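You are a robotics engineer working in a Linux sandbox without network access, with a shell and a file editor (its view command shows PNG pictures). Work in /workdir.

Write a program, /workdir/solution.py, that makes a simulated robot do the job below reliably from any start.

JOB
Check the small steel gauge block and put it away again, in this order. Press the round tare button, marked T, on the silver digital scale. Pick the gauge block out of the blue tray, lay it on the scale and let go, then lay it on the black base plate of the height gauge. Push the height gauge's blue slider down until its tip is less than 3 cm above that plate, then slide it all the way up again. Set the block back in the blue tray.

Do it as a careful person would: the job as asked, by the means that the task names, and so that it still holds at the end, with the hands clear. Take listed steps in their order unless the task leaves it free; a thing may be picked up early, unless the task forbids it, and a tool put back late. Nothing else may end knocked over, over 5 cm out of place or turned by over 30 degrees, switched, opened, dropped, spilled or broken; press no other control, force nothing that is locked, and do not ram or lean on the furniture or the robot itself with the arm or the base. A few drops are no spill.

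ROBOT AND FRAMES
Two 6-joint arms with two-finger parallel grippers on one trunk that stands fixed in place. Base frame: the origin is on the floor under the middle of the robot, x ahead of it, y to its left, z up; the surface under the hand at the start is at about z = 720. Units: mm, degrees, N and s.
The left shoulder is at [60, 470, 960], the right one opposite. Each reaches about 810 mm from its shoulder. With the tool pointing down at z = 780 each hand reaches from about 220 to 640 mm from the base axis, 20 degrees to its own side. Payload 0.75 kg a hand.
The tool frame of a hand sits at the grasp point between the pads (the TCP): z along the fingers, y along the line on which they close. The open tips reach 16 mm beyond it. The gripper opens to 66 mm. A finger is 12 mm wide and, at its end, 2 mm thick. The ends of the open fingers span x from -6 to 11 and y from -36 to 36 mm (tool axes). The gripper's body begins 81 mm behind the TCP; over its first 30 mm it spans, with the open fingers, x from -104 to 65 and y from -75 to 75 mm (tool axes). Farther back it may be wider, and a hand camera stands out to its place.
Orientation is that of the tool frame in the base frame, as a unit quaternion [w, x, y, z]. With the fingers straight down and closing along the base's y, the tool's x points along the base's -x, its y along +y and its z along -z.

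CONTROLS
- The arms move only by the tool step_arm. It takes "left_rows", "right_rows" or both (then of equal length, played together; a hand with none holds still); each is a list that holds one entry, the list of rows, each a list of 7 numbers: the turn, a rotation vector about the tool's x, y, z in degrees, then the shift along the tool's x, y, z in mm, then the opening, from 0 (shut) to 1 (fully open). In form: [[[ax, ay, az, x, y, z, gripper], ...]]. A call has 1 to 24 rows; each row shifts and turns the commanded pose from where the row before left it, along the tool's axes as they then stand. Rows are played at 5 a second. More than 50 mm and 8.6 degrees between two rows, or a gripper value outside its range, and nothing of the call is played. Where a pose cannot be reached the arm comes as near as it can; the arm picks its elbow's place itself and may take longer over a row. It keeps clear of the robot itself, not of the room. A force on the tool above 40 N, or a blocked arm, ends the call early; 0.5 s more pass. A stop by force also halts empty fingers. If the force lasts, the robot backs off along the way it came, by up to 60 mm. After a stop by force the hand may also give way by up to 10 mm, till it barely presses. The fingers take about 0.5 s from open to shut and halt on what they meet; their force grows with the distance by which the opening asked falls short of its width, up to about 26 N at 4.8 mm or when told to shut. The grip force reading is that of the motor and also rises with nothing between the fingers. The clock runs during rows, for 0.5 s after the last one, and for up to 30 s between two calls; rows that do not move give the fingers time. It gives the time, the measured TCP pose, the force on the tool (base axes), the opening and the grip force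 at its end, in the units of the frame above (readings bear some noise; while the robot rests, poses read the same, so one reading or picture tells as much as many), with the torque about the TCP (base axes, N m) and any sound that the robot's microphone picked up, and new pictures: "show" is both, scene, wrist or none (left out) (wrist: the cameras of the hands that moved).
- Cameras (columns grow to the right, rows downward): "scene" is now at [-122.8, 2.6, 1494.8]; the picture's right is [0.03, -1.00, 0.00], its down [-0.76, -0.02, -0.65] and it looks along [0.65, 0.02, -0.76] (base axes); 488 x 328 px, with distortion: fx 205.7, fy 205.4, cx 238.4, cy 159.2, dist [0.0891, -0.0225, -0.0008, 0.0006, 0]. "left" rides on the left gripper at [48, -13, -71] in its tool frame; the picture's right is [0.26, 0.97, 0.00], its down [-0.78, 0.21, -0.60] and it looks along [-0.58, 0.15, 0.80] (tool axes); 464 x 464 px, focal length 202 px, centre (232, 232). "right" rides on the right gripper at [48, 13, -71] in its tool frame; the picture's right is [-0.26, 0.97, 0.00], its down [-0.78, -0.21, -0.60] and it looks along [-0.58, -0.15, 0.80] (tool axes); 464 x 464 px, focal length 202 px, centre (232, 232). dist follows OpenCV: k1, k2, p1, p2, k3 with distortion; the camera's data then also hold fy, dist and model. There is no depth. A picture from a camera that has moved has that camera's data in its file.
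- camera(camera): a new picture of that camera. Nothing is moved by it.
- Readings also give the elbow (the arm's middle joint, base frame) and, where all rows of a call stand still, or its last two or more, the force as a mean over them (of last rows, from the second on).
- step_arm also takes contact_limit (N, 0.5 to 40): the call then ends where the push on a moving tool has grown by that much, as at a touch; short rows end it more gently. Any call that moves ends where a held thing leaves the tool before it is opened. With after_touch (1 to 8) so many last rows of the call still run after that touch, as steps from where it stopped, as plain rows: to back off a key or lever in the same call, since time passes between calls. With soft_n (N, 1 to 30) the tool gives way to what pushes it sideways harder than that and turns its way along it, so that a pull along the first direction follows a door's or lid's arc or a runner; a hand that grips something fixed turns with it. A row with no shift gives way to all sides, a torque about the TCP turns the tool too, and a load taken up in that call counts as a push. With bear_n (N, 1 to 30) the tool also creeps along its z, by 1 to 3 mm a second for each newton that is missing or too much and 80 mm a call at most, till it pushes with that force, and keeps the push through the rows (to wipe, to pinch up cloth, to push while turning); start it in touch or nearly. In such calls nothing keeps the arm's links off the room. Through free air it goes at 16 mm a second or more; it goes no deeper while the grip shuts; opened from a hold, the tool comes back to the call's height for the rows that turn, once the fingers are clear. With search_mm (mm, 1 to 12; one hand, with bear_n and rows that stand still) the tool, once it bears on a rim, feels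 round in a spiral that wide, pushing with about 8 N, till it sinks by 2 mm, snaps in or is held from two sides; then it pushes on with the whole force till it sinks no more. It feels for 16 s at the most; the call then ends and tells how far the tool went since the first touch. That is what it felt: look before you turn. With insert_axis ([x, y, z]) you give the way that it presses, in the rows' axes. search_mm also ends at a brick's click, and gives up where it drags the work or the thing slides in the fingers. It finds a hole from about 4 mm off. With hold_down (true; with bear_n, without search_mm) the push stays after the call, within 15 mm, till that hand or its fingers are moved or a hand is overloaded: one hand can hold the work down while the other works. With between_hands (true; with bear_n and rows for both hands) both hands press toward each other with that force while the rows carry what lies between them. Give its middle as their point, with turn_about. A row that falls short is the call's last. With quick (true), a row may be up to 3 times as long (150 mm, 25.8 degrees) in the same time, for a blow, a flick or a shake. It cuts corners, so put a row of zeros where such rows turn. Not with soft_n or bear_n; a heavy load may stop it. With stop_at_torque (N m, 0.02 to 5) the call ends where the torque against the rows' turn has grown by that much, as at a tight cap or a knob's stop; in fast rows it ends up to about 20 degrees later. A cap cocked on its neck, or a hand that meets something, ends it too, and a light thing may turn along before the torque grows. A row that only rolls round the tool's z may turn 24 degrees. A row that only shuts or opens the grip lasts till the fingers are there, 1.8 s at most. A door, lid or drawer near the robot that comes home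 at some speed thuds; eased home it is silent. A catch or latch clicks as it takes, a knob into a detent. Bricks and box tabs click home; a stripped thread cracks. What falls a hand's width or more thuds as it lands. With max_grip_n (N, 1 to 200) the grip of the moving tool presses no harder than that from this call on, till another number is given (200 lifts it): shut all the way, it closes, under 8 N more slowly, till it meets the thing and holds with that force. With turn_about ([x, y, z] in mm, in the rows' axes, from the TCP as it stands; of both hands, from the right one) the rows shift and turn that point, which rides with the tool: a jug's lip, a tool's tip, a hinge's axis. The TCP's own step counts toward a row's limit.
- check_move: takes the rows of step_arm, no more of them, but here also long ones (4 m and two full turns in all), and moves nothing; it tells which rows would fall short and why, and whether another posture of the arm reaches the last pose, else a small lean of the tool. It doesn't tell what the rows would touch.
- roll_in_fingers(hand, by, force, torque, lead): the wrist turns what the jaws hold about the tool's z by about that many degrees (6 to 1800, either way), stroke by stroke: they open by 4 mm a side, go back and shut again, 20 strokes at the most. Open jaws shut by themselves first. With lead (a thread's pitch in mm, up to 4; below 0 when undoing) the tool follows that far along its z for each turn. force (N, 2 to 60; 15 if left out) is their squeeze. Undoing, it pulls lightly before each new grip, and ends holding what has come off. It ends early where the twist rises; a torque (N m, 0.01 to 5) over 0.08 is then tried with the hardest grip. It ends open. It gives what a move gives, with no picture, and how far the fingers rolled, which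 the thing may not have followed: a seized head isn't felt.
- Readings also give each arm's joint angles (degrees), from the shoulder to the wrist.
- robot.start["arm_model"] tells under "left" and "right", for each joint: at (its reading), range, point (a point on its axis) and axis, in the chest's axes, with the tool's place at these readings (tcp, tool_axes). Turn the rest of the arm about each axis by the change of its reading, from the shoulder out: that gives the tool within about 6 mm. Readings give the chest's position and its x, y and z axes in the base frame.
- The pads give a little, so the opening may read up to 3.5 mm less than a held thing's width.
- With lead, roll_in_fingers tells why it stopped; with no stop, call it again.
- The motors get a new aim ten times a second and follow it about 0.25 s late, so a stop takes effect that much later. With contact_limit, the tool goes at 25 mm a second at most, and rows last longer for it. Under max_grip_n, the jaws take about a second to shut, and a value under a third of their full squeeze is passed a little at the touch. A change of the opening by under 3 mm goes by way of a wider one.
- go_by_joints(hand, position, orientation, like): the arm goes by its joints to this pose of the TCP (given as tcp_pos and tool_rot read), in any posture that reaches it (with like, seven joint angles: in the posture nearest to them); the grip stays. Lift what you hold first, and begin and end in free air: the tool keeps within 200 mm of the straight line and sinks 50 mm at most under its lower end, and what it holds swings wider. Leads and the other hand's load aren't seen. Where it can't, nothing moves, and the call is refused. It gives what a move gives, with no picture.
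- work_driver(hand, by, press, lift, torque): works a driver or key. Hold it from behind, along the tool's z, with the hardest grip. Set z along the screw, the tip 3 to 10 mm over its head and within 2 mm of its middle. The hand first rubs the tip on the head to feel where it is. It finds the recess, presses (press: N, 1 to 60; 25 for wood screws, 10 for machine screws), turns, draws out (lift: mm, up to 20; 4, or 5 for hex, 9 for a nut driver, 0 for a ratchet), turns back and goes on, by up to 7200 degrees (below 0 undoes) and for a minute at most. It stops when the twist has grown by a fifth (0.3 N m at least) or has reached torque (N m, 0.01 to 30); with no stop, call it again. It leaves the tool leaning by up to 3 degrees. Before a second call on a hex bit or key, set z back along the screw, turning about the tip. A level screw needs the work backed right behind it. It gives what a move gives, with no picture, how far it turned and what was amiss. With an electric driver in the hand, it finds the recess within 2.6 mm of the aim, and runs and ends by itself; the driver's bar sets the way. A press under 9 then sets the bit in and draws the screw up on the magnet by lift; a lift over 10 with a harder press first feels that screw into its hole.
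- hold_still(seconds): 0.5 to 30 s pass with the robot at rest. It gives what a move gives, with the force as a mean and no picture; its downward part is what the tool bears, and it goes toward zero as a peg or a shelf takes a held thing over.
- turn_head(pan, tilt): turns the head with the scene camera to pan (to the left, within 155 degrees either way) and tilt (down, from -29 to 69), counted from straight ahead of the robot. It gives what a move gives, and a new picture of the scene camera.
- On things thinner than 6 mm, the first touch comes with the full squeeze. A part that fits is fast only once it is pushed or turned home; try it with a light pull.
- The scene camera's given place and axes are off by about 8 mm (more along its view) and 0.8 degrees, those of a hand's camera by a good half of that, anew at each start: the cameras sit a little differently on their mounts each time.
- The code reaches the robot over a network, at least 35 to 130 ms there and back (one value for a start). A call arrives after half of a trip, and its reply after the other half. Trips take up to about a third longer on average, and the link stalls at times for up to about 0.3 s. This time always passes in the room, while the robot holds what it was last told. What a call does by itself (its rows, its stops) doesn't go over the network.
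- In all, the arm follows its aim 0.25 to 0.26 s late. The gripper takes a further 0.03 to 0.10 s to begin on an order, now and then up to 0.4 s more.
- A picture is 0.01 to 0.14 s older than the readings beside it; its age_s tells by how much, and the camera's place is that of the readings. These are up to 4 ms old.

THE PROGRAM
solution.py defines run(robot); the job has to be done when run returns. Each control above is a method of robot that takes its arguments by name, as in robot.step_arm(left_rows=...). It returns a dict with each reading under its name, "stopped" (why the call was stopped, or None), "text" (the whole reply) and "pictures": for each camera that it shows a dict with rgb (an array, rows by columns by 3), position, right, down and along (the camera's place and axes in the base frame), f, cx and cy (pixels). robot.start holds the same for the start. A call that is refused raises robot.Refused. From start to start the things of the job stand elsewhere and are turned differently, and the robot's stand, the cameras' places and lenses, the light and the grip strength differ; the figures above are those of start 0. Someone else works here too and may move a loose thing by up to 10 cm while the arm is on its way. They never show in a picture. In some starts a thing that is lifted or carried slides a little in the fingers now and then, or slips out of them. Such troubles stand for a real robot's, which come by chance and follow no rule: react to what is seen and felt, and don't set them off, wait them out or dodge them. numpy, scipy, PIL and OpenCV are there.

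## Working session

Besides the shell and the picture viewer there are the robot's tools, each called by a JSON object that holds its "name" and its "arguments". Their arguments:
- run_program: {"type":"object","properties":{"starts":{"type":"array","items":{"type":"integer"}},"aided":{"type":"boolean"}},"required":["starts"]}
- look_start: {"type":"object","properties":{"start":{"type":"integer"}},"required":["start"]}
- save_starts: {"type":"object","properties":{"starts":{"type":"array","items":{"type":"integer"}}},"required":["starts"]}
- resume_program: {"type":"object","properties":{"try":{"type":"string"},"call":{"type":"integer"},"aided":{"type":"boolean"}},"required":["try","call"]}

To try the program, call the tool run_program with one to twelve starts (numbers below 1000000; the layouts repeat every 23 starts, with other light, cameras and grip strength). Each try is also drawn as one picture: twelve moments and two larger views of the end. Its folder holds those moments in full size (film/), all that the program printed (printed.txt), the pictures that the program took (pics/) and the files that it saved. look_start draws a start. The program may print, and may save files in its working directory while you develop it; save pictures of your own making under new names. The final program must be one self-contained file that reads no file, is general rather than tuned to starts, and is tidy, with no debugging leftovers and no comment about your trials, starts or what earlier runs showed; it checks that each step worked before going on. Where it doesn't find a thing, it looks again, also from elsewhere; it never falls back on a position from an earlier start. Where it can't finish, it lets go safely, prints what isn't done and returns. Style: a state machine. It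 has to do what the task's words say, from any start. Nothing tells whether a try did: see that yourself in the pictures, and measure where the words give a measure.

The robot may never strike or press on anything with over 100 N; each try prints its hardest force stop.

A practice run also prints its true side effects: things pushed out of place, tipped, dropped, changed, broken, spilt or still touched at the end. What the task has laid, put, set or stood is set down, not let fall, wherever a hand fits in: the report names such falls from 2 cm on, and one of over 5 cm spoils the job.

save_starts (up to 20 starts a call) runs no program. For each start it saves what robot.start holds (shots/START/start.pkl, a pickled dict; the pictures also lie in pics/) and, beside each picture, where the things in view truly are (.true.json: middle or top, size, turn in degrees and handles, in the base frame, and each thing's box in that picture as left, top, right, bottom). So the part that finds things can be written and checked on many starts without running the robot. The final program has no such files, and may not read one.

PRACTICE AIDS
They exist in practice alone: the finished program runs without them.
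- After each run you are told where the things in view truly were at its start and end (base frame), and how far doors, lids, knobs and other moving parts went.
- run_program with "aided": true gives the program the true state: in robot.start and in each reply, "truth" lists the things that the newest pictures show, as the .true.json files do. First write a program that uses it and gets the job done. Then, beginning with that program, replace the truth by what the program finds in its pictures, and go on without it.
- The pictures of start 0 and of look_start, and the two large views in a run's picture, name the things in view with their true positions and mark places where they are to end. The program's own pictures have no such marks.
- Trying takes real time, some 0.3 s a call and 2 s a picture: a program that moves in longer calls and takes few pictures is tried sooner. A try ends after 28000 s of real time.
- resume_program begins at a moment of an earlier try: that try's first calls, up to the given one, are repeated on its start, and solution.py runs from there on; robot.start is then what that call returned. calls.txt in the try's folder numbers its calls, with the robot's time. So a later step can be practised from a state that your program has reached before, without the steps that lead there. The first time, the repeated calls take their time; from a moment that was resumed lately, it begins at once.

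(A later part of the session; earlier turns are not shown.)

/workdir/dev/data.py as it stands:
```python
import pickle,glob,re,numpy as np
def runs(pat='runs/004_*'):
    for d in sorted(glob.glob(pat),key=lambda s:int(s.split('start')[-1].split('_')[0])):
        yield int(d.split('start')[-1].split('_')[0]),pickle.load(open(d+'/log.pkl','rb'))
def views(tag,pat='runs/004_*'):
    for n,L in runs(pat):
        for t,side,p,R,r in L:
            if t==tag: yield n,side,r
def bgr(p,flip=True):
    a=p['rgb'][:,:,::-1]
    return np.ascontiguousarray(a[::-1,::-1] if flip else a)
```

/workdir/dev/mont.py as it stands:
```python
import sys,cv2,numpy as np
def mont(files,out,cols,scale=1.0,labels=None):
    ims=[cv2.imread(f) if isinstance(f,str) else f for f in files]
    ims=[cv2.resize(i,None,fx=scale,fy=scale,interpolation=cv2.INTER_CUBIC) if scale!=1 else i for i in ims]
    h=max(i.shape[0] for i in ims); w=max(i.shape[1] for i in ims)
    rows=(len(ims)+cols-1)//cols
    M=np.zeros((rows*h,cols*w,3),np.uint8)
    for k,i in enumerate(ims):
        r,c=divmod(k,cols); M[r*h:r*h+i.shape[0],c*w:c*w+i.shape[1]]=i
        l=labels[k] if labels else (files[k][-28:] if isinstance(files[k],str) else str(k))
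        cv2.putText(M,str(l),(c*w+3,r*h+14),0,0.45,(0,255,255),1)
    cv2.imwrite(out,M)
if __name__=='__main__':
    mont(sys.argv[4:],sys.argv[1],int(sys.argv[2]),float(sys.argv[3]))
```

```bash
cd /workdir; cat src/f_arm.py src/g_hand.py
```

```text
# ---------------------------------------------------------------- reach and clearance

UPPER_ARM, FOREARM, HAND_LENGTH, FULL_OPENING = 305.8, 300.0, 199.8, 66.0
TOOL_ON_WRIST = np.array([[0, 0, 1], [0, 1, 0], [-1, 0, 0]], float)
PAD = np.array([4.7, 0, 12.0])
FINGERTIP = np.array([4.7, 0, 16.0])
TIP_CORNERS = np.array([(-0.5, 0, 16), (10.2, 0, 16)])
PLATFORM = Thing(Model([np.zeros(0, EDGE)], [((-125, 0, 420), (300, 620, 415), 0)]), 0, 0, 0, 0)
CLUTTER_TOP = BENCH + 32


def pointing(heading, tilt, roll=0):
    """Tool axes with the fingers down, then swung out by tilt toward the heading."""
    return yawed(heading) @ turn(-tilt * EY) @ np.diag([-1.0, 1, -1]) @ yawed(roll)


@functools.lru_cache(maxsize=None)
def hand_points(opening):
    """Points all over the outside of a hand, in the tool frame."""
    sections = np.array([[(-0.5, 0, 16), (-0.5, 2, 16), (10, 0, 16), (10, 2, 16)],
                         [(-19, 4, -38), (-19, 22, -38), (22, 3, -38), (22, 27, -38)],
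                         [(-26, 4, -80), (-26, 32, -80), (26, 4, -80), (26, 32, -80)]])
    finger = np.vstack([*np.linspace(sections[0], sections[1], 7), *np.linspace(sections[1], sections[2], 4)[1:]])
    finger = finger + opening / 2 * EY
    return np.vstack([finger, finger * (1, -1, 1), grid((38, 52, 65), (-25, 0, 25), (-58, -75, -95)),
                      grid(span(34, 17), span(75, 15), [-81]), grid((-34, 34), span(75, 25), [-111]),
                      grid((-104, -87, -70, -52), span(34, 17), [-100]), grid([-104], (-30, 0, 30), (-130, -160)),
                      grid((-45, 45), (-45, 45), (-140, -170, -200, -230))])


def clearances(points, things, floor):
    return np.min([points[:, 2] - floor] + [thing.distance(points) for thing in [PLATFORM, *things]], axis=0)


class Arm:
    """Joints here are heading, slopes of upper arm and forearm, and the wrist's twist, bend and roll."""

    def __init__(self, side):
        self.shoulder = np.array([60.0, 470.0 if side == "left" else -470.0, 960.0])

    def joints(self, pose):
        way = pose.backed(HAND_LENGTH).place - self.shoulder
        reach = norm(way)
        heading, slope = math.degrees(math.atan2(way[1], way[0])), math.degrees(math.asin(way[2] / reach))
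        above, below = (math.degrees(math.acos(np.clip((a * a + reach * reach - b * b) / (2 * a * reach), -1, 1)))
                        for a, b in ((UPPER_ARM, FOREARM), (FOREARM, UPPER_ARM)))
        hand = turn((slope - below) * EY) @ yawed(-heading) @ pose.rot @ TOOL_ON_WRIST.T
        wrist = (math.atan2(hand[1, 0], -hand[2, 0]), math.acos(np.clip(hand[0, 0], -1, 1)),
                 math.atan2(hand[0, 1], hand[0, 2]))
        return np.array([heading, slope + above, slope - below, *np.degrees(wrist)])

    def elbow_and_wrist(self, joints):
        elbow = self.shoulder + UPPER_ARM * yawed(joints[0]) @ turn(-joints[1] * EY) @ EX
        return elbow, elbow + FOREARM * yawed(joints[0]) @ turn(-joints[2] * EY) @ EX

    def pose(self, joints):
        heading, _, slope, twist, bend, roll = joints
        rot = yawed(heading) @ turn(-slope * EY) @ turn(twist * EX) @ turn(bend * EY) @ turn(roll * EX)
        return Pose(self.elbow_and_wrist(joints)[1] + HAND_LENGTH * rot[:, 0], rot @ TOOL_ON_WRIST)

    @staticmethod
    def spare(joints):
        """Degrees left to the nearest joint limit or straight joint."""
        heading, upper, fore, twist, bend, roll = joints
        return min(130 - abs(heading), upper - 9.5, (upper - fore - 20) / 2, 155 - upper + fore,
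                   170 - abs(twist), bend - 12, 123 - bend, 170 - abs(roll))

    def swing(self, start, end, step):
        """Poses from one to another with all joints turning evenly."""
        first, last = self.joints(start), self.joints(end)
        count = max(len(start.line_to(end, 0.8 * step)), math.ceil(np.abs(last - first).max() / 6))
        return [self.pose(joints) for joints in np.linspace(first, last, count + 1)[1:]]

    def within_reach(self, pose):
        """The pose drawn in level toward the shoulder as far as needed."""
        way = pose.backed(HAND_LENGTH).place - self.shoulder
        excess = norm(way[:2]) - math.sqrt(max(565 ** 2 - way[2] ** 2, 0))
        return pose.shifted(-max(excess, 0) * way * (1, 1, 0) / norm(way[:2]))


# ---------------------------------------------------------------- a hand

class Trouble(Exception):
    """A step did not go as it should."""


class Hand:
    """One arm and gripper; its poses are the readings set right by the level of its last look."""

    def __init__(self, robot, side):
        self.robot, self.side = robot, side
        self.arm = Arm(side)
        self.level = np.zeros(3)
        self.opening = FULL_OPENING
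        self.laden = False
        self.note(robot.start)
        self.mount = Mount(robot.start["pictures"][side], self.read)

    def note(self, reply):
        self.reply = reply
        w, x, y, z = reply[f"{self.side}_tool_rot"]
        self.read = Pose(reply[f"{self.side}_tcp_pos"], Rotation.from_quat([x, y, z, w]).as_matrix())
        self.width = reply[f"{self.side}_grip_width"]

    @property
    def pose(self):
        return Pose(self.read.place + self.level[2] * EZ, turn(self.level * (1, 1, 0)) @ self.read.rot)

    def as_read(self, pose):
        return Pose(pose.place - self.level[2] * EZ, turn(self.level * (-1, -1, 0)) @ pose.rot)

    def joints(self, pose):
        return self.arm.joints(self.as_read(pose))

    def follow(self, path, rest=1, **options):
        """Play a path of poses, then some rows at rest; returns why it was cut short, or None."""
        poses = [self.read] + [self.as_read(pose) for pose in path]
        steps = [[*turn_vector(a.rot.T @ b.rot), *a.to_local(b.place)] for a, b in zip(poses, poses[1:])]
        rows = [[*map(float, step), self.opening / FULL_OPENING] for step in steps + [[0] * 6] * rest]
        for first in range(0, len(rows), 24):
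            self.note(self.robot.step_arm(**{f"{self.side}_rows": [rows[first:first + 24]]}, **options))
            if self.reply["stopped"]:
                break
        return self.reply["stopped"]

    def move(self, path, rest=1):
        stopped = self.follow(path, rest)
        if self.laden and self.width < 5:
            raise Trouble("the block slipped out of the fingers")
        if stopped:
            raise Trouble(f"the {self.side} arm was stopped: {stopped}")

    def settle(self, pose, across, upright=6.0, step=25):
        """Go straight to a pose, and correct until the readings are that near to it."""
        for _ in range(6):
            miss = pose.place - self.pose.place
            if norm(miss[:2]) < across and abs(miss[2]) < upright and norm(turn_vector(pose.rot @ self.pose.rot.T)) < 2.5:
                return
            self.move(self.pose.line_to(pose, step))
        if norm(pose.place - self.pose.place) > across + upright + 6:
            raise Trouble(f"the {self.side} hand did not get to its place")

    def step_toward(self, goal, rise):
        """Rise or sink by a little on the upright line through the goal; returns how far the tool fell short."""
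        aim = goal.raised(self.pose.place[2] + rise - goal.place[2])
        self.move(self.pose.line_to(aim, 4), rest=1)
        return (aim.place[2] - self.pose.place[2]) * np.sign(rise)

    def sink_to(self, goal):
        """Come down to a pose from just above it without passing it."""
        for _ in range(10):
            left = self.pose.place[2] - goal.place[2]
            if left < 1:
                return
            self.step_toward(goal, -min(max(0.6 * left, 2.5), left + 0.5))
        raise Trouble("something holds the fingers up")

    def feel(self, goal, way, push, beyond):
        """Go up (way 1) or down (-1) in short steps till the soft arm trails by push; returns the trail, or 0.

        Short of the goal a longer trail is asked for, since the joints' friction alone can hold the arm a while.
        """
        trail = 0.0
        while way * (self.pose.place[2] - goal.place[2]) < beyond:
            short = self.step_toward(goal, 4 * way)
            trail = max(short + (trail if short > 1.5 else 0), 0)
            if trail > push + (9 if way * (goal.place[2] - self.pose.place[2]) > 4 else 0):
                return trail
        return 0.0

    def ease(self, rise):
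        """Take the press off what the tool touches."""
        self.move([self.pose.raised(rise)])

    def set_opening(self, opening):
        self.opening = opening
        self.follow([], rest=4)

    def picture(self):
        self.follow([], show="wrist")
        return self.reply["pictures"][self.side]

    def measure_mount(self):
        self.mount.measure(self.picture(), self.width)

    def view(self):
        picture = self.picture()
        view = View(picture, self.read.rot @ self.mount.rot, self.read.to_world(self.mount.eye), self.read.place,
                    self.mount.blind(picture, self.width, self.laden))
        view.level = self.level
        return view

    def outline(self, pose, opening):
        """Points on the hand and along the underside of the forearm."""
        elbow, wrist = self.arm.elbow_and_wrist(self.arm.joints(pose))
        return np.vstack([pose.to_world(hand_points(round(opening))), np.linspace(elbow, wrist, 8) - 45 * EZ])

    def strain(self, poses, things, opening):
        """How ill these working poses suit the arm: 0 is at ease, infinite is out of the question."""
        spare = min(self.arm.spare(self.joints(pose)) for pose in poses)
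        if spare < 1:
            return math.inf
        room = math.inf
        for pose in poses:
            points = self.outline(pose, opening)
            far = np.linalg.norm(pose.to_local(points) * (1, 0, 1) - FINGERTIP, axis=1)
            room = min(room, (clearances(points, things, BENCH) * 80 / np.clip(far, 1, 80))[far > 25].min())
        if room < 4:
            return math.inf
        return (max(10 - spare, 0) / 5) ** 2 + (max(25 - room, 0) / 10) ** 2

    def route(self, goal, things):
        """The most direct way to a pose that keeps clear of the things."""
        start, step = self.pose, 25 if self.laden else 42
        tall = max(things, key=lambda thing: thing.model.edges["at"][:, 2].max(), default=PLATFORM)

        def room(pose):
            return clearances(self.outline(pose, max(self.opening, self.width)), things, CLUTTER_TOP).min()

        def via(pose, back, height):
            away = (pose.place - tall.place) * (1, 1, 0)
            return self.arm.within_reach(pose.raised(height - pose.place[2]).shifted(back * away / max(norm(away), 1)))

        def margin(path):
            joints = np.array([self.joints(pose) for pose in [start] + path])
            if np.abs(np.diff(joints, axis=0)).max() > 25:
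                return -math.inf
            if min(map(self.arm.spare, joints)) < min(self.arm.spare(joints[0]), 0):
                return -math.inf
            return min(room(pose) - min(25, *(r - 2 + 0.25 * norm(pose.place - end.place) for end, r in ends))
                       for pose in path)

        def paths():
            yield start.line_to(goal, step)
            top = max(start.place[2], goal.place[2])
            for lift, back in sorted(itertools.product((0, 30, 80, 160, 290), (0, 60, 130)), key=sum):
                a, b = via(start, back, top + lift), via(goal, back, top + lift)
                for middle in (a.line_to(b, step), self.arm.swing(a, b, step)):
                    yield start.line_to(a, step) + middle + b.line_to(goal, step)

        ends = [(start, room(start)), (goal, room(goal))]
        best, best_margin = None, -12
        for path in paths():
            found = margin(path)
            if found >= 0:
                return path
            if found > best_margin:
                best, best_margin = path, found
        if best is None:
            raise Trouble(f"there is no clear way for the {self.side} hand")
        return best

    def travel(self, goal, things):
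        path = self.route(goal, things)
        self.move([pose for a, b in zip([self.pose] + path, path) for pose in a.line_to(b, 48, 8.4)])
        self.settle(goal, 10, 12)
```

```bash
cd /workdir; cat src/h_bench.py src/i_plan.py
```

```text
# ---------------------------------------------------------------- what is known of the bench

FINE = (9, 6, 4, 3, 2, 1.5)
SURE = 0.42


def plane(reach, step):
    return grid(span(reach, step), span(reach, step), [0])


def best_fit(view, tries, spread, level_spread, reaches, others=()):
    """The best (thing, level) that these tries lead to, or (None, None)."""
    fits = [view.fit([guess], [spread], level, level_spread, reaches, others) for guess, level in tries]
    return max(((things[0], level) for things, level in fits), key=lambda fit: fit[0].score, default=(None, None))


def head_view(picture):
    """The view of the head camera, blind where the robot's own platform is."""
    eye = np.array(picture["position"], float)
    view = View(picture, axes_of(picture), eye, eye)
    corners = view.pixels(grid((-100, 182), (-620, 620), [835]))
    view.clear &= cv2.fillConvexPoly(np.zeros(view.clear.shape, np.uint8), cv2.convexHull(corners.astype(np.int32)), 1) == 0
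    return view


class Bench:
    """The things as last seen, and the block with the name of what it lies on."""

    def __init__(self):
        self.things = {}
        self.block, self.support = None, "tray"

    def all(self, but=None):
        return [thing for name, thing in self.things.items() if name != but]

    def update(self, name, thing):
        if name == self.support and self.block:
            old = self.things[name]
            x, y, z = thing.to_world(old.to_local(self.block.place))
            self.block = Thing(self.block.model, x, y, self.block.yaw + thing.yaw - old.yaw, z)
        self.things[name] = thing

    def overview(self, view, name):
        """Search the whole bench for a thing; returns it, or None."""
        model = MODELS[name]
        shifts = grid(np.arange(170, 900, 14), span(800, 14), [0])
        guess = Thing(model, 0, 0, 0, travel=self.things[name].travel if name in self.things else 0)
        tries = view.search(guess, shifts, np.arange(0, model.symmetry, 10), [view.level], 2, 12, by_surface=True)
        found = [view.fit([g], [(20, 20, 10, 0)], level, (0.5, 0.5, 8), (4, 3, 2, 1.5, 1))[0][0] for g, level in tries]
        for thing in found:
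            thing.score *= view.likeness(thing)[0]
        return max((thing for thing in found if thing.score > 0.36), key=lambda thing: thing.score, default=None)

    def survey(self, view, name):
        """Find a thing near where it was, and the view's level with it; tells whether it was found."""
        guess, others = self.things[name], self.all(but=name)
        tilts = view.level + grid(span(3, 3), span(3, 3), [0])
        for shifts, turns in ((plane(42, 6), span(4, 4)), (plane(140, 7), span(30, 6))):
            tries = view.search(guess, shifts, turns, tilts, 4, 5) + [(guess, view.level)]
            best, level = best_fit(view, tries, (30, 30, 8, 0), (4, 4, 12), FINE, others)
            if best.score > SURE + 0.06:
                break
        if best.score < SURE or best.seen < 0.15:
            return False
        found = {name: best}
        for other in [key for key in self.things if key != name]:
            tries = view.search(self.things[other], plane(54, 6), span(4, 4), [level], 4, 3)
            thing, _ = best_fit(view, tries, (20, 20, 5, 0), (3, 3, 6), FINE, list(found.values()))
            if thing and thing.score > SURE and thing.seen > 0.25:
                found[other] = thing
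        things, view.level = view.fit(list(found.values()), [(15, 15, 3, 0)] * len(found), level, (4, 4, 12), FINE[1:])
        if things[0].score < best.score - 0.1:
            found, things, view.level = {name: best}, [best], level
        for key, thing in zip(found, things):
            self.update(key, thing)
        return True

    def track(self, view, thing):
        """The thing found again from close by, which also sets the view's level; None if it is gone."""
        tries = view.search(thing, plane(14, 2), span(6, 3), [view.level], 3, 3) + [(thing, view.level)]
        others = [other for other in self.all() if other is not thing]
        found, level = best_fit(view, tries, (10, 10, 4, 0), (0.7, 0.7, 4), FINE[2:], others)
        if found.score < SURE:
            return None
        view.level = level
        return found

    def measure_slider(self, view):
        """How far the slider is down, from the view of the gauge; None if it doesn't show."""
        gauge = self.things["gauge"]
        guesses = [gauge.moved(dtravel=travel - gauge.travel) for travel in np.arange(-3, STROKE + 4, 3)]
        guesses.sort(key=lambda guess: -view.rate(guess, plane(4, 2), view.level, 3).max())
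        tries = [(guess, view.level) for guess in guesses[:4]]
        found, level = best_fit(view, tries, (6, 6, 2, 6), (1, 1, 4), FINE[1:])
        if found.score < SURE:
            return None
        view.level = level
        self.update("gauge", found)
        return found.travel

    def spot_block(self, view, support, centre, reach, model=BLOCK):
        """The block that best fits the view on that support, within reach of a place."""
        shifts = plane(reach, 3)
        height = BENCH + (TOPS[support][0][2] if support else 0)
        guess = Thing(model, centre[0], centre[1], 0, height)
        shifts = shifts[self.lies_on(support, guess.place + shifts)]
        if not len(shifts):
            return None
        tries = view.search(guess, shifts, np.arange(0, 180, 10), [view.level], 2, 6)
        return best_fit(view, tries, (5, 5, 8, 0), (0, 0, 2), (3, 2, 1.5, 1.5), self.all())[0]

    def find_block(self, view, supports, centre, reach, models):
        """Look for the block on these supports (None is the bench); tells whether it was found."""
        found = [(self.spot_block(view, support, centre, reach, model), support)
                 for support in supports for model in models]
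        found = [(block, support) for block, support in found if block and block.score > SURE + 0.05]
        if found:
            self.block, self.support = max(found, key=lambda pair: pair[0].score)
        return bool(found)

    def lies_on(self, support, places, areas=TOPS):
        if support is None:
            return ~np.any([self.lies_on(name, places) for name in self.things], axis=0)
        centre, half = areas[support]
        return (np.abs(self.things[support].to_local(places) - centre)[..., :2] < half).all(-1)


# ---------------------------------------------------------------- choosing poses

TILTS = (8, 14, 20, 25, 30, 36, 42)
TIP_GAP = 3.5
SLIDE = 73.0
FORK_OPENING = 30.0
# How the block is held: its model, the tool's tilt, quarter turns, opening and height over the planned one.
Grip = collections.namedtuple("Grip", "model tilt quarter opening height")


def grip_pose(place, heading, tilt):
    """The pads over a place on a level surface, with the fingertips just clear of it."""
    rot = pointing(heading, tilt)
    pose = Pose(place - rot @ PAD, rot)
    return pose.raised(place[2] + TIP_GAP - pose.to_world(TIP_CORNERS)[:, 2].min())


def button_pose(scale, heading, tilt):
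    """The foremost corner of the shut fingers on the button."""
    rot = pointing(heading, tilt)
    return Pose(scale.to_world(BUTTON) - rot @ (TIP_CORNERS[1] - 1.5 * EX), rot)


def fork_pose(gauge, travel, bearing, tilt, roll):
    """The fingers above and below the slider's tab, when it is that far down."""
    rot = pointing(gauge.yaw + bearing, tilt, roll)
    tab = gauge.to_world(TAB - 3 * EY - travel * EZ)
    return Pose(tab - rot @ (FINGERTIP - 7 * EZ), rot)


def wrist_cost(hand, pose):
    twist, _, roll = hand.joints(pose)[3:]
    return (twist / 120) ** 2 + (roll / 120) ** 2


def cheapest(options, what):
    """The option, a tuple that begins with its cost, that costs least."""
    best = min(options, key=lambda option: option[0], default=(math.inf,))
    if best[0] == math.inf:
        raise Trouble(f"no hand can get at {what}")
    return best


def plan_press(hands, bench):
    """Hand, heading and tilt for the tare button."""
    def options():
        for hand, tilt, heading in itertools.product(hands, TILTS, span(120, 15)):
            pose = button_pose(bench.things["scale"], heading, tilt)
            cost = hand.strain([pose.raised(-8), pose.raised(45)], bench.all(but="scale"), 0)
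            yield cost + (tilt / 25) ** 2 + wrist_cost(hand, pose), hand, heading, tilt

    return cheapest(options(), "the tare button")[1:]


def grasp_options(hand, bench, block, tilt):
    """Ways to grip the block: cost, quarter turns from its long axis, opening."""
    for quarter, play in itertools.product(range(4), (24, 14, 8)):
        opening = 2 * block.model.half[1 - quarter % 2] + play
        pose = grip_pose(block.place, block.yaw + 90 * quarter, tilt)
        cost = hand.strain([pose, pose.raised(45)], bench.all(), opening) + wrist_cost(hand, pose)
        yield cost + 0.6 * (quarter % 2) + (24 - play) / 8, quarter, opening


def lay_options(hand, bench, name, tilt, quarter, opening):
    """Ways to lay the block on a thing: cost, place on the thing, heading."""
    thing, (centre, half) = bench.things[name], BEDS[name]
    free_x, free_y = np.subtract(half, 26)
    toward = thing.place - hand.arm.shoulder
    headings = math.degrees(math.atan2(toward[1], toward[0])) + span(60, 20)
    if name == "tray":
        headings = thing.yaw + 90 * quarter + np.array([0, 180, 20, -20, 160, 200, 90, 270])
    for shift, heading in itertools.product(grid(span(free_x, free_x / 2), span(free_y, free_y / 2), [0]), headings):
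        pose = grip_pose(thing.to_world(centre + shift), heading, tilt)
        askew = abs(wrap(heading - 90 * quarter - thing.yaw, 180)) / 20 if name == "tray" else 0
        cost = (norm(shift) / 50) ** 2 + askew + wrist_cost(hand, pose)
        yield cost, pose, centre + shift, heading


def plan_lay(hand, bench, name, tilt, quarter, opening):
    """The best way to lay the block on a thing: cost, place on the thing, heading."""
    best = (math.inf, None, None)
    for cost, pose, spot, heading in sorted(lay_options(hand, bench, name, tilt, quarter, opening), key=lambda o: o[0]):
        if cost < best[0]:
            cost += hand.strain([pose, pose.raised(45)], bench.all(), opening)
            if cost < best[0]:
                best = cost, spot, heading
    return best


def plan_carry(hands, bench, block, name):
    """Hand, tilt, quarter turns and opening with which the block can be both picked and laid.

    The first hand is preferred.
    """
    def options():
        for (rank, hand), tilt in itertools.product(enumerate(hands), TILTS):
            cost, quarter, opening = min(grasp_options(hand, bench, block, tilt))
            if cost < math.inf:
                cost += plan_lay(hand, bench, name, tilt, quarter, opening)[0]
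                yield cost + (tilt / 35) ** 2 + 6 * rank, hand, tilt, quarter, opening

    return cheapest(options(), "the block and its next place")[1:]


def rank_hands(hands, bench):
    """The hands, with the one first that best reaches all three places of the block."""
    return sorted(hands, key=lambda hand: sum(
        min(min(plan_lay(hand, bench, name, tilt, 0, 44)[0] + (tilt / 35) ** 2 for tilt in TILTS[::2]), 50)
        for name in BEDS))


def plan_fork(hands, bench):
    """Hand, and bearing, tilt and roll, for the whole stroke of the slider."""
    gauge = bench.things["gauge"]

    def options():
        for hand, *style in itertools.product(hands, np.arange(0, 101, 10), (55, 62, 70, 78), (90, -90)):
            cost = ((style[1] - 78) / 20) ** 2 + wrist_cost(hand, fork_pose(gauge, 0, *style)) / 2
            for travel in (-12, SLIDE + 12):
                pose = fork_pose(gauge, travel, *style)
                things = bench.all(but="gauge") + [gauge.moved(dtravel=travel - gauge.travel)]
                cost += hand.strain([pose, pose.backed(70)], things, 50)
            yield cost, hand, style

    return cheapest(options(), "the slider")[1:]


def plan_vantage(hand, bench, pose, distance):
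    """A pose about that far off a working pose, from which the hand's camera sees it."""
    options = []
    for back, up in ((1, 0), (0.7, 0.4), (0.4, 0.7), (0, 0.9), (0.6, 0), (0, 0.6)):
        vantage = pose.backed(back * distance).raised(up * distance)
        options.append((hand.strain([vantage], bench.all(), FULL_OPENING) + 3 * (1 - back), vantage))
    return cheapest(options, "a place to look from")[1]


def plan_glance(hands, bench, place):
    """Hand and pose from which to look for the block about a place."""
    def options():
        for (rank, hand), tilt, heading in itertools.product(enumerate(hands), TILTS[::2], span(90, 30)):
            pose = grip_pose(place, heading, tilt)
            cost = hand.strain([pose.backed(130)], bench.all(), FULL_OPENING) + wrist_cost(hand, pose)
            yield cost + (tilt / 25) ** 2 + 3 * rank, hand, pose

    return cheapest(options(), "the block")[1:]
```

```bash
cd /workdir; cat src/j_job.py; cat dev/rec.py dev/dbg.py dev/lib.py
```

```text
# ---------------------------------------------------------------- the job

class State(enum.Enum):
    FIND = "find the tray, the scale and the height gauge"
    TARE = "press the tare button"
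    PICK = "pick up the block"
    LAY = "lay the block down"
    CHECK = "check where the block lies"
    SLIDE_DOWN = "push the slider down"
    SLIDE_UP = "slide the slider up"
    CLEAR = "take the hands away"
    DONE = "done"


# The steps of the job, each with the state that begins it and the thing that the block goes to.
STEPS = [("find the things", State.FIND, None),
         ("press the tare button", State.TARE, None),
         ("lay the block on the scale", State.PICK, "scale"),
         ("lay the block on the base plate", State.PICK, "gauge"),
         ("push the slider down", State.SLIDE_DOWN, None),
         ("slide the slider up", State.SLIDE_UP, None),
         ("set the block back in the tray", State.PICK, "tray"),
         ("take the hands away", State.CLEAR, None)]
TRIES_A_STEP = 7
HEAD_POSES = [(0, 52), (30, 50), (-30, 50), (0, 40), (55, 55), (-55, 55)]


class Job:
    def __init__(self, robot):
        self.robot = robot
        self.hands = [Hand(robot, side) for side in ("left", "right")]
        self.hand = None
        self.bench = Bench()
        self.step = 0
        self.grip = None
        self.fork = None
        self.lost_at = None

    def run(self):
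        actions = {State.FIND: self.find, State.TARE: self.tare, State.PICK: self.pick, State.LAY: self.lay,
                   State.CHECK: self.check, State.SLIDE_DOWN: self.slide_down, State.SLIDE_UP: self.slide_up,
                   State.CLEAR: self.clear}
        state, failures = State.FIND, collections.Counter()
        while state is not State.DONE:
            try:
                state = actions[state]()
            except (Trouble, self.robot.Refused) as trouble:
                print(f"Could not {state.value}: {trouble}.")
                failures[self.step] += 1
                if failures[self.step] >= TRIES_A_STEP:
                    return self.give_up()
                state = self.recover()
        print("The job is done.")

    def next_step(self):
        self.step += 1
        return STEPS[self.step][1] if self.step < len(STEPS) else State.DONE

    @property
    def target(self):
        return STEPS[self.step][2]

    # ------------------------------------------------------------ moving and looking

    def park(self, hand):
        hand.travel(Pose((330, hand.arm.shoulder[1], 1120), pointing(0, 0)), self.bench.all())

    def use(self, hand):
        """Make this the working hand, with the other one out of the way."""
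        if self.hand not in (None, hand):
            self.park(self.hand)
        self.hand = hand

    def look_over(self, names):
        """Find things with the head camera, turning the head until each has been seen."""
        missing = list(names)
        for pan, tilt in HEAD_POSES:
            view = head_view(self.robot.turn_head(pan=pan, tilt=tilt)["pictures"]["scene"])
            for name in list(missing):
                thing = self.bench.overview(view, name)
                if thing:
                    self.bench.update(name, thing)
                    missing.remove(name)
            if not missing:
                return
        raise Trouble(f"the {' and the '.join(missing)} did not show")

    def look_at(self, name, pose, distance=130):
        """Take the working hand to where it sees a working pose, and find the thing there."""
        for farther in (0, 70):
            self.hand.travel(plan_vantage(self.hand, self.bench, pose, distance + farther), self.bench.all())
            if not self.hand.laden and self.hand.opening < FULL_OPENING:
                self.hand.set_opening(FULL_OPENING)
            view = self.hand.view()
            if name is None or self.bench.survey(view, name):
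                self.hand.level = view.level
                return view
        self.park(self.hand)
        self.look_over([name])
        raise Trouble(f"the {name} was not where it had been")

    def track(self, thing, what):
        view = self.hand.view()
        found = self.bench.track(view, thing)
        if found is None:
            raise Trouble(f"{what} was not where it had been")
        self.hand.level = view.level
        return found

    def track_thing(self, name):
        self.bench.update(name, self.track(self.bench.things[name], f"the {name}"))

    def aim_at(self, name, plan):
        """Look from near the pose that plan gives, until that pose holds still; returns the last plan."""
        for _ in range(3):
            hand, pose, choice = plan()
            self.use(hand)
            before = self.bench.things[name]
            self.look_at(name, pose)
            after = self.bench.things[name]
            if norm(after.place - before.place) < 40 and abs(wrap(after.yaw - before.yaw)) < 12:
                break
        return choice

    # ------------------------------------------------------------ the states

    def find(self):
        for hand in self.hands:
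            hand.mount.measure(self.robot.start["pictures"][hand.side], self.robot.start[f"{hand.side}_grip_width"])
            self.park(hand)
            hand.measure_mount()
        self.look_over(MODELS)
        self.hands = rank_hands(self.hands, self.bench)
        return self.next_step()

    def tare(self):
        def plan():
            hand, *style = plan_press(self.hands, self.bench)
            return hand, button_pose(self.bench.things["scale"], *style), style

        def button():
            return button_pose(self.bench.things["scale"], *style)

        style = self.aim_at("scale", plan)
        hand = self.hand
        hand.opening = 0
        for height in (45, 16):
            hand.settle(button().raised(height), 2.5)
            self.track_thing("scale")
        hand.settle(button().raised(10), 1.5)
        touched = hand.feel(button(), -1, 10, 9)
        self.track_thing("scale")
        miss = hand.pose.place - button().place
        hand.settle(hand.pose.raised(60), 10, 15)
        if not touched or norm(miss[:2]) > 6 or miss[2] > 3:
            raise Trouble("the fingertips missed the button")
        return self.next_step()

    def seek_block(self):
        """Find the block: where it was last, then over each of the things."""
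        bench = self.bench
        spots = [self.lost_at] if bench.block is None and self.lost_at is not None else []
        spots += [bench.block.place] if bench.block else []
        spots += [bench.things[name].to_world(BEDS[name][0]) for name in BEDS]
        for spot in spots:
            hand, pose = plan_glance(self.hands, bench, spot)
            self.use(hand)
            nearest = min(bench.things, key=lambda name: bench.things[name].distance(spot))
            view = self.look_at(nearest, pose, 160)
            if bench.find_block(view, [*bench.things, None], spot, 180, BLOCK_LIES):
                return
        raise Trouble("the block did not show")

    def view_block(self, pose):
        """Look at the block and what it lies on; tells whether it is still there."""
        bench = self.bench
        view = self.look_at(bench.support, pose)
        return any(bench.find_block(view, [bench.support], bench.block.place, reach, [bench.block.model])
                   for reach in (30, 130))

    def pick(self):
        bench = self.bench

        def grasp():
            return grip_pose(bench.block.place, heading + wrap(bench.block.yaw - heading, 90), tilt)

        if bench.block is None:
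            self.seek_block()
        for _ in range(3):
            hand, tilt, quarter, opening = plan_carry(self.hands, bench, bench.block, self.target)
            heading, before = bench.block.yaw + 90 * quarter, bench.block
            self.use(hand)
            if not self.view_block(grasp()):
                self.lost_at, bench.block = bench.block.place, None
                raise Trouble("the block was not where it had been")
            if norm(bench.block.place - before.place) < 20 and abs(wrap(bench.block.yaw - before.yaw, 180)) < 10:
                break
        hand.opening = opening
        for height in (48, 16):
            hand.settle(grasp().raised(height), 2.5)
            bench.block = self.track(bench.block, "the block")
        hand.sink_to(grasp())
        hand.set_opening(0)
        thickness = 2 * bench.block.model.half[1 - quarter % 2]
        if not -4.5 < hand.width - thickness < 2:
            hand.set_opening(opening)
            raise Trouble("the fingers did not get a proper hold")
        self.grip = Grip(bench.block.model, tilt, quarter, opening, hand.pose.place[2] - grasp().place[2])
        hand.laden, bench.block = True, None
        hand.settle(hand.pose.raised(max(BENCH + 85 - hand.pose.place[2], 35)), 10, 10, step=15)
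        return State.LAY

    def lay(self):
        bench, hand, grip, name = self.bench, self.hand, self.grip, self.target

        def plan():
            _, spot, heading = cheapest([plan_lay(hand, bench, name, grip.tilt, grip.quarter, grip.opening)], name)
            return hand, grip_pose(bench.things[name].to_world(spot), heading, grip.tilt), (spot, heading)

        spot, heading = self.aim_at(name, plan)
        place = bench.things[name].to_world(spot)
        goal = grip_pose(place, heading, grip.tilt).raised(grip.height)
        hand.settle(goal.raised(48), 4)
        hand.settle(goal.raised(14), 3)
        trail = hand.feel(goal, -1, 5, 14)
        if not trail:
            raise Trouble("the block met nothing to lie on")
        hand.ease(trail)
        self.let_go()
        bench.block, bench.support = Thing(grip.model, *place[:2], heading - 90 * grip.quarter, place[2]), name
        hand.settle(hand.pose.raised(50), 8, 12)
        return State.CHECK

    def let_go(self):
        self.hand.laden = False
        self.hand.set_opening(self.grip.opening)

    def check(self):
        bench = self.bench
        if not self.view_block(self.hand.pose.raised(-45)):
            self.lost_at, bench.block = bench.block.place, None
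            raise Trouble("the block is not where it was laid")
        if not bench.lies_on(self.target, bench.block.place, BEDS):
            raise Trouble("the block lies beside its place")
        return self.next_step()

    def fork_at(self, travel):
        return fork_pose(self.bench.things["gauge"], travel, *self.fork)

    def read_slider(self):
        view = self.hand.view()
        travel = self.bench.measure_slider(view)
        if travel is None:
            raise Trouble("the slider did not show")
        self.hand.level = view.level
        return travel

    def fork_slider(self):
        """Put the fingers above and below the slider's tab; returns how far it is down."""
        def plan():
            hand, self.fork = plan_fork(self.hands, self.bench)
            return hand, self.fork_at(self.bench.things["gauge"].travel), None

        self.aim_at("gauge", plan)
        travel = self.read_slider()
        self.hand.opening = 50
        for distance in (60, 36):
            self.hand.settle(self.fork_at(travel).backed(distance), 2.5, 4)
            travel = self.read_slider()
        self.hand.settle(self.fork_at(travel).backed(12), 2.5, 5, step=8)
        self.hand.settle(self.fork_at(travel), 2.5, 5, step=8)
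        return travel

    def leave_slider(self):
        self.hand.set_opening(50)
        self.hand.settle(self.hand.pose.backed(60), 8, 10, step=12)
        self.fork = None

    def slide(self, start, end):
        """Move the forked tab from one travel to another, in stages that keep the fingers on it."""
        self.hand.set_opening(FORK_OPENING)
        for travel in np.linspace(start, end, 1 + math.ceil(abs(end - start) / 22))[1:]:
            self.hand.settle(self.fork_at(travel), 3, 5, step=8)

    def fork_play(self):
        """How far the forked fingers move from the middle before one of them meets the tab."""
        pitch = math.radians(90 - self.fork[1])
        return (FORK_OPENING / 2 - 10 * math.sin(pitch)) / math.cos(pitch) - 5.2

    def slide_down(self):
        self.slide(self.fork_slider(), SLIDE + self.fork_play())
        self.hand.set_opening(FULL_OPENING)
        height = TIP_HEIGHT - self.read_slider()
        if height > 26:
            raise Trouble(f"the tip is still {height:.0f} mm above the plate")
        return self.next_step()

    def slide_up(self):
        travel = self.bench.things["gauge"].travel if self.fork else self.fork_slider()
        top = -self.fork_play()
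        self.slide(travel, top + 10)
        trail = self.hand.feel(self.fork_at(top), 1, 5, 7)
        self.hand.ease(-trail)
        self.leave_slider()
        self.hand.set_opening(FULL_OPENING)
        travel = self.read_slider()
        if travel > 3.5:
            raise Trouble(f"the slider is still {travel:.0f} mm down")
        return self.next_step()

    def clear(self):
        self.park(self.hand)
        return self.next_step()

    # ------------------------------------------------------------ troubles

    def recover(self):
        """Back the working hand away from what it was at; returns the state to go on in."""
        hand = self.hand
        if hand is not None:
            if hand.laden and hand.width < 5:
                hand.laden, self.lost_at = False, hand.pose.to_world(PAD) * (1, 1, 0) + BENCH * EZ
            with contextlib.suppress(Trouble, self.robot.Refused):
                if self.fork:
                    self.leave_slider()
                elif hand.pose.place[2] < BENCH + 100:
                    hand.settle(hand.pose.raised(BENCH + 100 - hand.pose.place[2]), 10, 12)
            self.fork = None
        return State.LAY if hand is not None and hand.laden else STEPS[self.step][1]

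    def give_up(self):
        """Set down what is held, take the hands away and say what is left undone."""
        self.recover()
        with contextlib.suppress(Trouble, self.robot.Refused):
            if self.hand is not None and self.hand.laden:
                self.hand.feel(self.hand.pose.raised(BENCH + 15 - self.hand.pose.place[2]), -1, 5, 10)
                self.let_go()
                self.recover()
        with contextlib.suppress(Trouble, self.robot.Refused):
            if self.hand is not None:
                self.park(self.hand)
        print("Not done: " + "; ".join(step[0] for step in STEPS[self.step:]) + ".")


def run(robot):
    Job(robot).run()

# ---- development only: recording
import pickle as _pk, time as _tm
class Rec:
    def __init__(s,robot): s._r=robot; s.log=[('start',{},robot.start)]; s.start=robot.start; s.Refused=robot.Refused
    def __getattr__(s,n):
        f=getattr(s._r,n)
        def g(**k):
            r=f(**k); s.log.append((n,k,r)); return r
        return g
    def dump(s): _pk.dump(s.log,open('log.pkl','wb'))
def _draw(v,things,name):
    s=2; im=cv2.resize(np.ascontiguousarray(v.rgb[:,:,::-1]),None,fx=s,fy=s,interpolation=cv2.INTER_CUBIC)
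    things=[t for t in things if t]
    for t in things:
        i,n,to,f=v.matches(t,None,[o for o in things if o is not t],1.0)
        for u,ff in zip(v.pixels(t.to_world(t.edge_places()[i])),f): cv2.circle(im,tuple(np.rint((u+.5)*s-.5).astype(int)),1,(0,255,0) if ff>.3 else (0,0,255),-1)
    cv2.imwrite(name+'.jpg',np.ascontiguousarray(im[::-1,::-1]) if v.width==v.height else im)
_F=None
def say(*a):
    global _F
    _F=_F or open('trace.txt','w')
    print(*[np.round(x,1).tolist() if isinstance(x,np.ndarray) else round(float(x),2) if isinstance(x,(float,np.floating)) else x for x in a],file=_F,flush=True)
_N=[0]
def _wrap(cls,name,after):
    f=getattr(cls,name)
    def g(self,*a,**k):
        pre=(dict(self.things),self.block,self.support,a[0].level.copy()) if cls is Bench else None
        t0=_tm.process_time(); r=f(self,*a,**k); after(self,a,r,pre,_tm.process_time()-t0); return r
    setattr(cls,name,g)
_V=[]
def _enc(t): return None if t is None else ([k for k,m in list(MODELS.items())+list(enumerate(BLOCK_LIES)) if m is t.model][0],*t.place,t.yaw,t.travel)
def _shot(kind):
    def after(b,a,r,pre,dt):
        v=a[0]; _N[0]+=1; tag=f'{_N[0]:02d}{kind}'
        t={'sv':lambda:b.things[a[1]],'tr':lambda:r,'sl':lambda:b.things['gauge'],'fb':lambda:b.block,'ov':lambda:r}[kind]()
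        ok=r is not None and r is not False
        say(' ',tag,'OK' if ok else 'FAIL',*((_enc(t)[0],t.score,t.seen,t.place,t.yaw,t.travel) if t and ok else ()),'lv',v.level,b.support if kind=='fb' else '',f'{dt:.1f}s')
        things=b.all()+[b.block]
        if kind=='tr' and r: things=[x for x in things if x is not a[1]]+[r]
        if kind=='ov': things=[r]
        _draw(v,things,tag)
        _V.append(dict(tag=tag,rgb=v.rgb,f=v.f,centre=v.centre,rot=v.rot,eye=v.eye,pivot=v.pivot,clear=np.packbits(v.clear),level=pre[3],things={k:_enc(t) for k,t in pre[0].items()},block=_enc(pre[1]),support=pre[2],
            args=[_enc(x) if isinstance(x,Thing) else [BLOCK_LIES.index(m) for m in x] if isinstance(x,list) and isinstance(x[0],Model) else x for x in a[1:]],result=_enc(t) if ok else None,level_after=v.level,call=len(_R.log)-1))
    return after
for _n,_k in (('survey','sv'),('track','tr'),('measure_slider','sl'),('find_block','fb'),('overview','ov')): _wrap(Bench,_n,_shot(_k))
def _st(h,a,r,pre,dt):
    R=h.reply; s=h.side; x=[l for l in R['text'].split('\n') if not l.startswith(('t:','left_','right_','chest','head','left joints','right joints'))]
    say(f'   #{len(_R.log)-1}',s[0],R['t'],len(a[0]),h.pose.place,'miss',(h.pose.place-a[0][-1].place) if a[0] else '','F',R[s+'_contact_force'],'w',h.width,*[l[:130] for l in x])
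_wrap(Hand,'follow',_st)
for _n in ('find','tare','pick','lay','check','slide_down','slide_up','clear','recover','seek_block'):
    def _mk(n):
        f=getattr(Job,n)
        def g(self):
            say('==',n,self.step,'call',len(_R.log)-1)
            try: return f(self)
            except Trouble as e: say('!!',str(e)); raise
        setattr(Job,n,g)
    _mk(_n)
for _n in ('plan_press','plan_carry','plan_fork'):
    def _mk(n):
        f=globals()[n]
        def g(*a):
            t0=_tm.process_time(); r=f(*a); say(' ',n,r[0].side,*r[1:],f'{_tm.process_time()-t0:.1f}s'); return r
        globals()[n]=g
    _mk(_n)
_feel=Hand.feel
def _f(h,goal,*a):
    r=_feel(h,goal,*a); say('  feel',r,'miss',h.pose.place-goal.place); return r
Hand.feel=_f
def run(robot):
    global _R
    _R=Rec(robot)
    try: Job(_R).run()
    finally:
        for n,k,r in _R.log[1:]: r.pop('pictures',None)
        _R.dump(); _pk.dump(_V,open('views.pkl','wb'))
import sys,glob,os; sys.path.insert(0,'/workdir/dev'); os.chdir('/workdir')
for f in sorted(glob.glob('/workdir/src/*.py')): exec(compile(open(f).read(),f,'exec'))
from data import *
from mont import mont
import time
def draw(v,things,level=None,s=2,flip=True):
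    im=cv2.resize(np.ascontiguousarray(v.rgb[:,:,::-1]),None,fx=s,fy=s,interpolation=cv2.INTER_CUBIC)
    m=cv2.resize((~v.clear).astype(np.uint8),None,fx=s,fy=s,interpolation=0)>0; im[m,2]=np.minimum(im[m,2],215)+40
    for t in things:
        i,n,to,f=v.matches(t,level,[o for o in things if o is not t],1.0)
        for u,ff in zip(v.pixels(t.to_world(t.edge_places()[i]),level),f): cv2.circle(im,tuple(np.rint((u+.5)*s-.5).astype(int)),1,(0,255,0) if ff>.3 else (0,0,255),-1)
    return np.ascontiguousarray(im[::-1,::-1]) if flip else im
def truths(r):
    b=[t for t in r['truth'] if t['name']=='gauge block'][0]; yaw=b['yaw']+90; c=np.array(b['centre']); R=yawed(yaw)
    return {k:Thing(m,*(c+R@v)[:2],yaw) for k,m,v in(('tray',TRAY,(0,0,0)),('scale',SCALE,(120,-180,0)),('gauge',GAUGE,(195,100,0)))}
```

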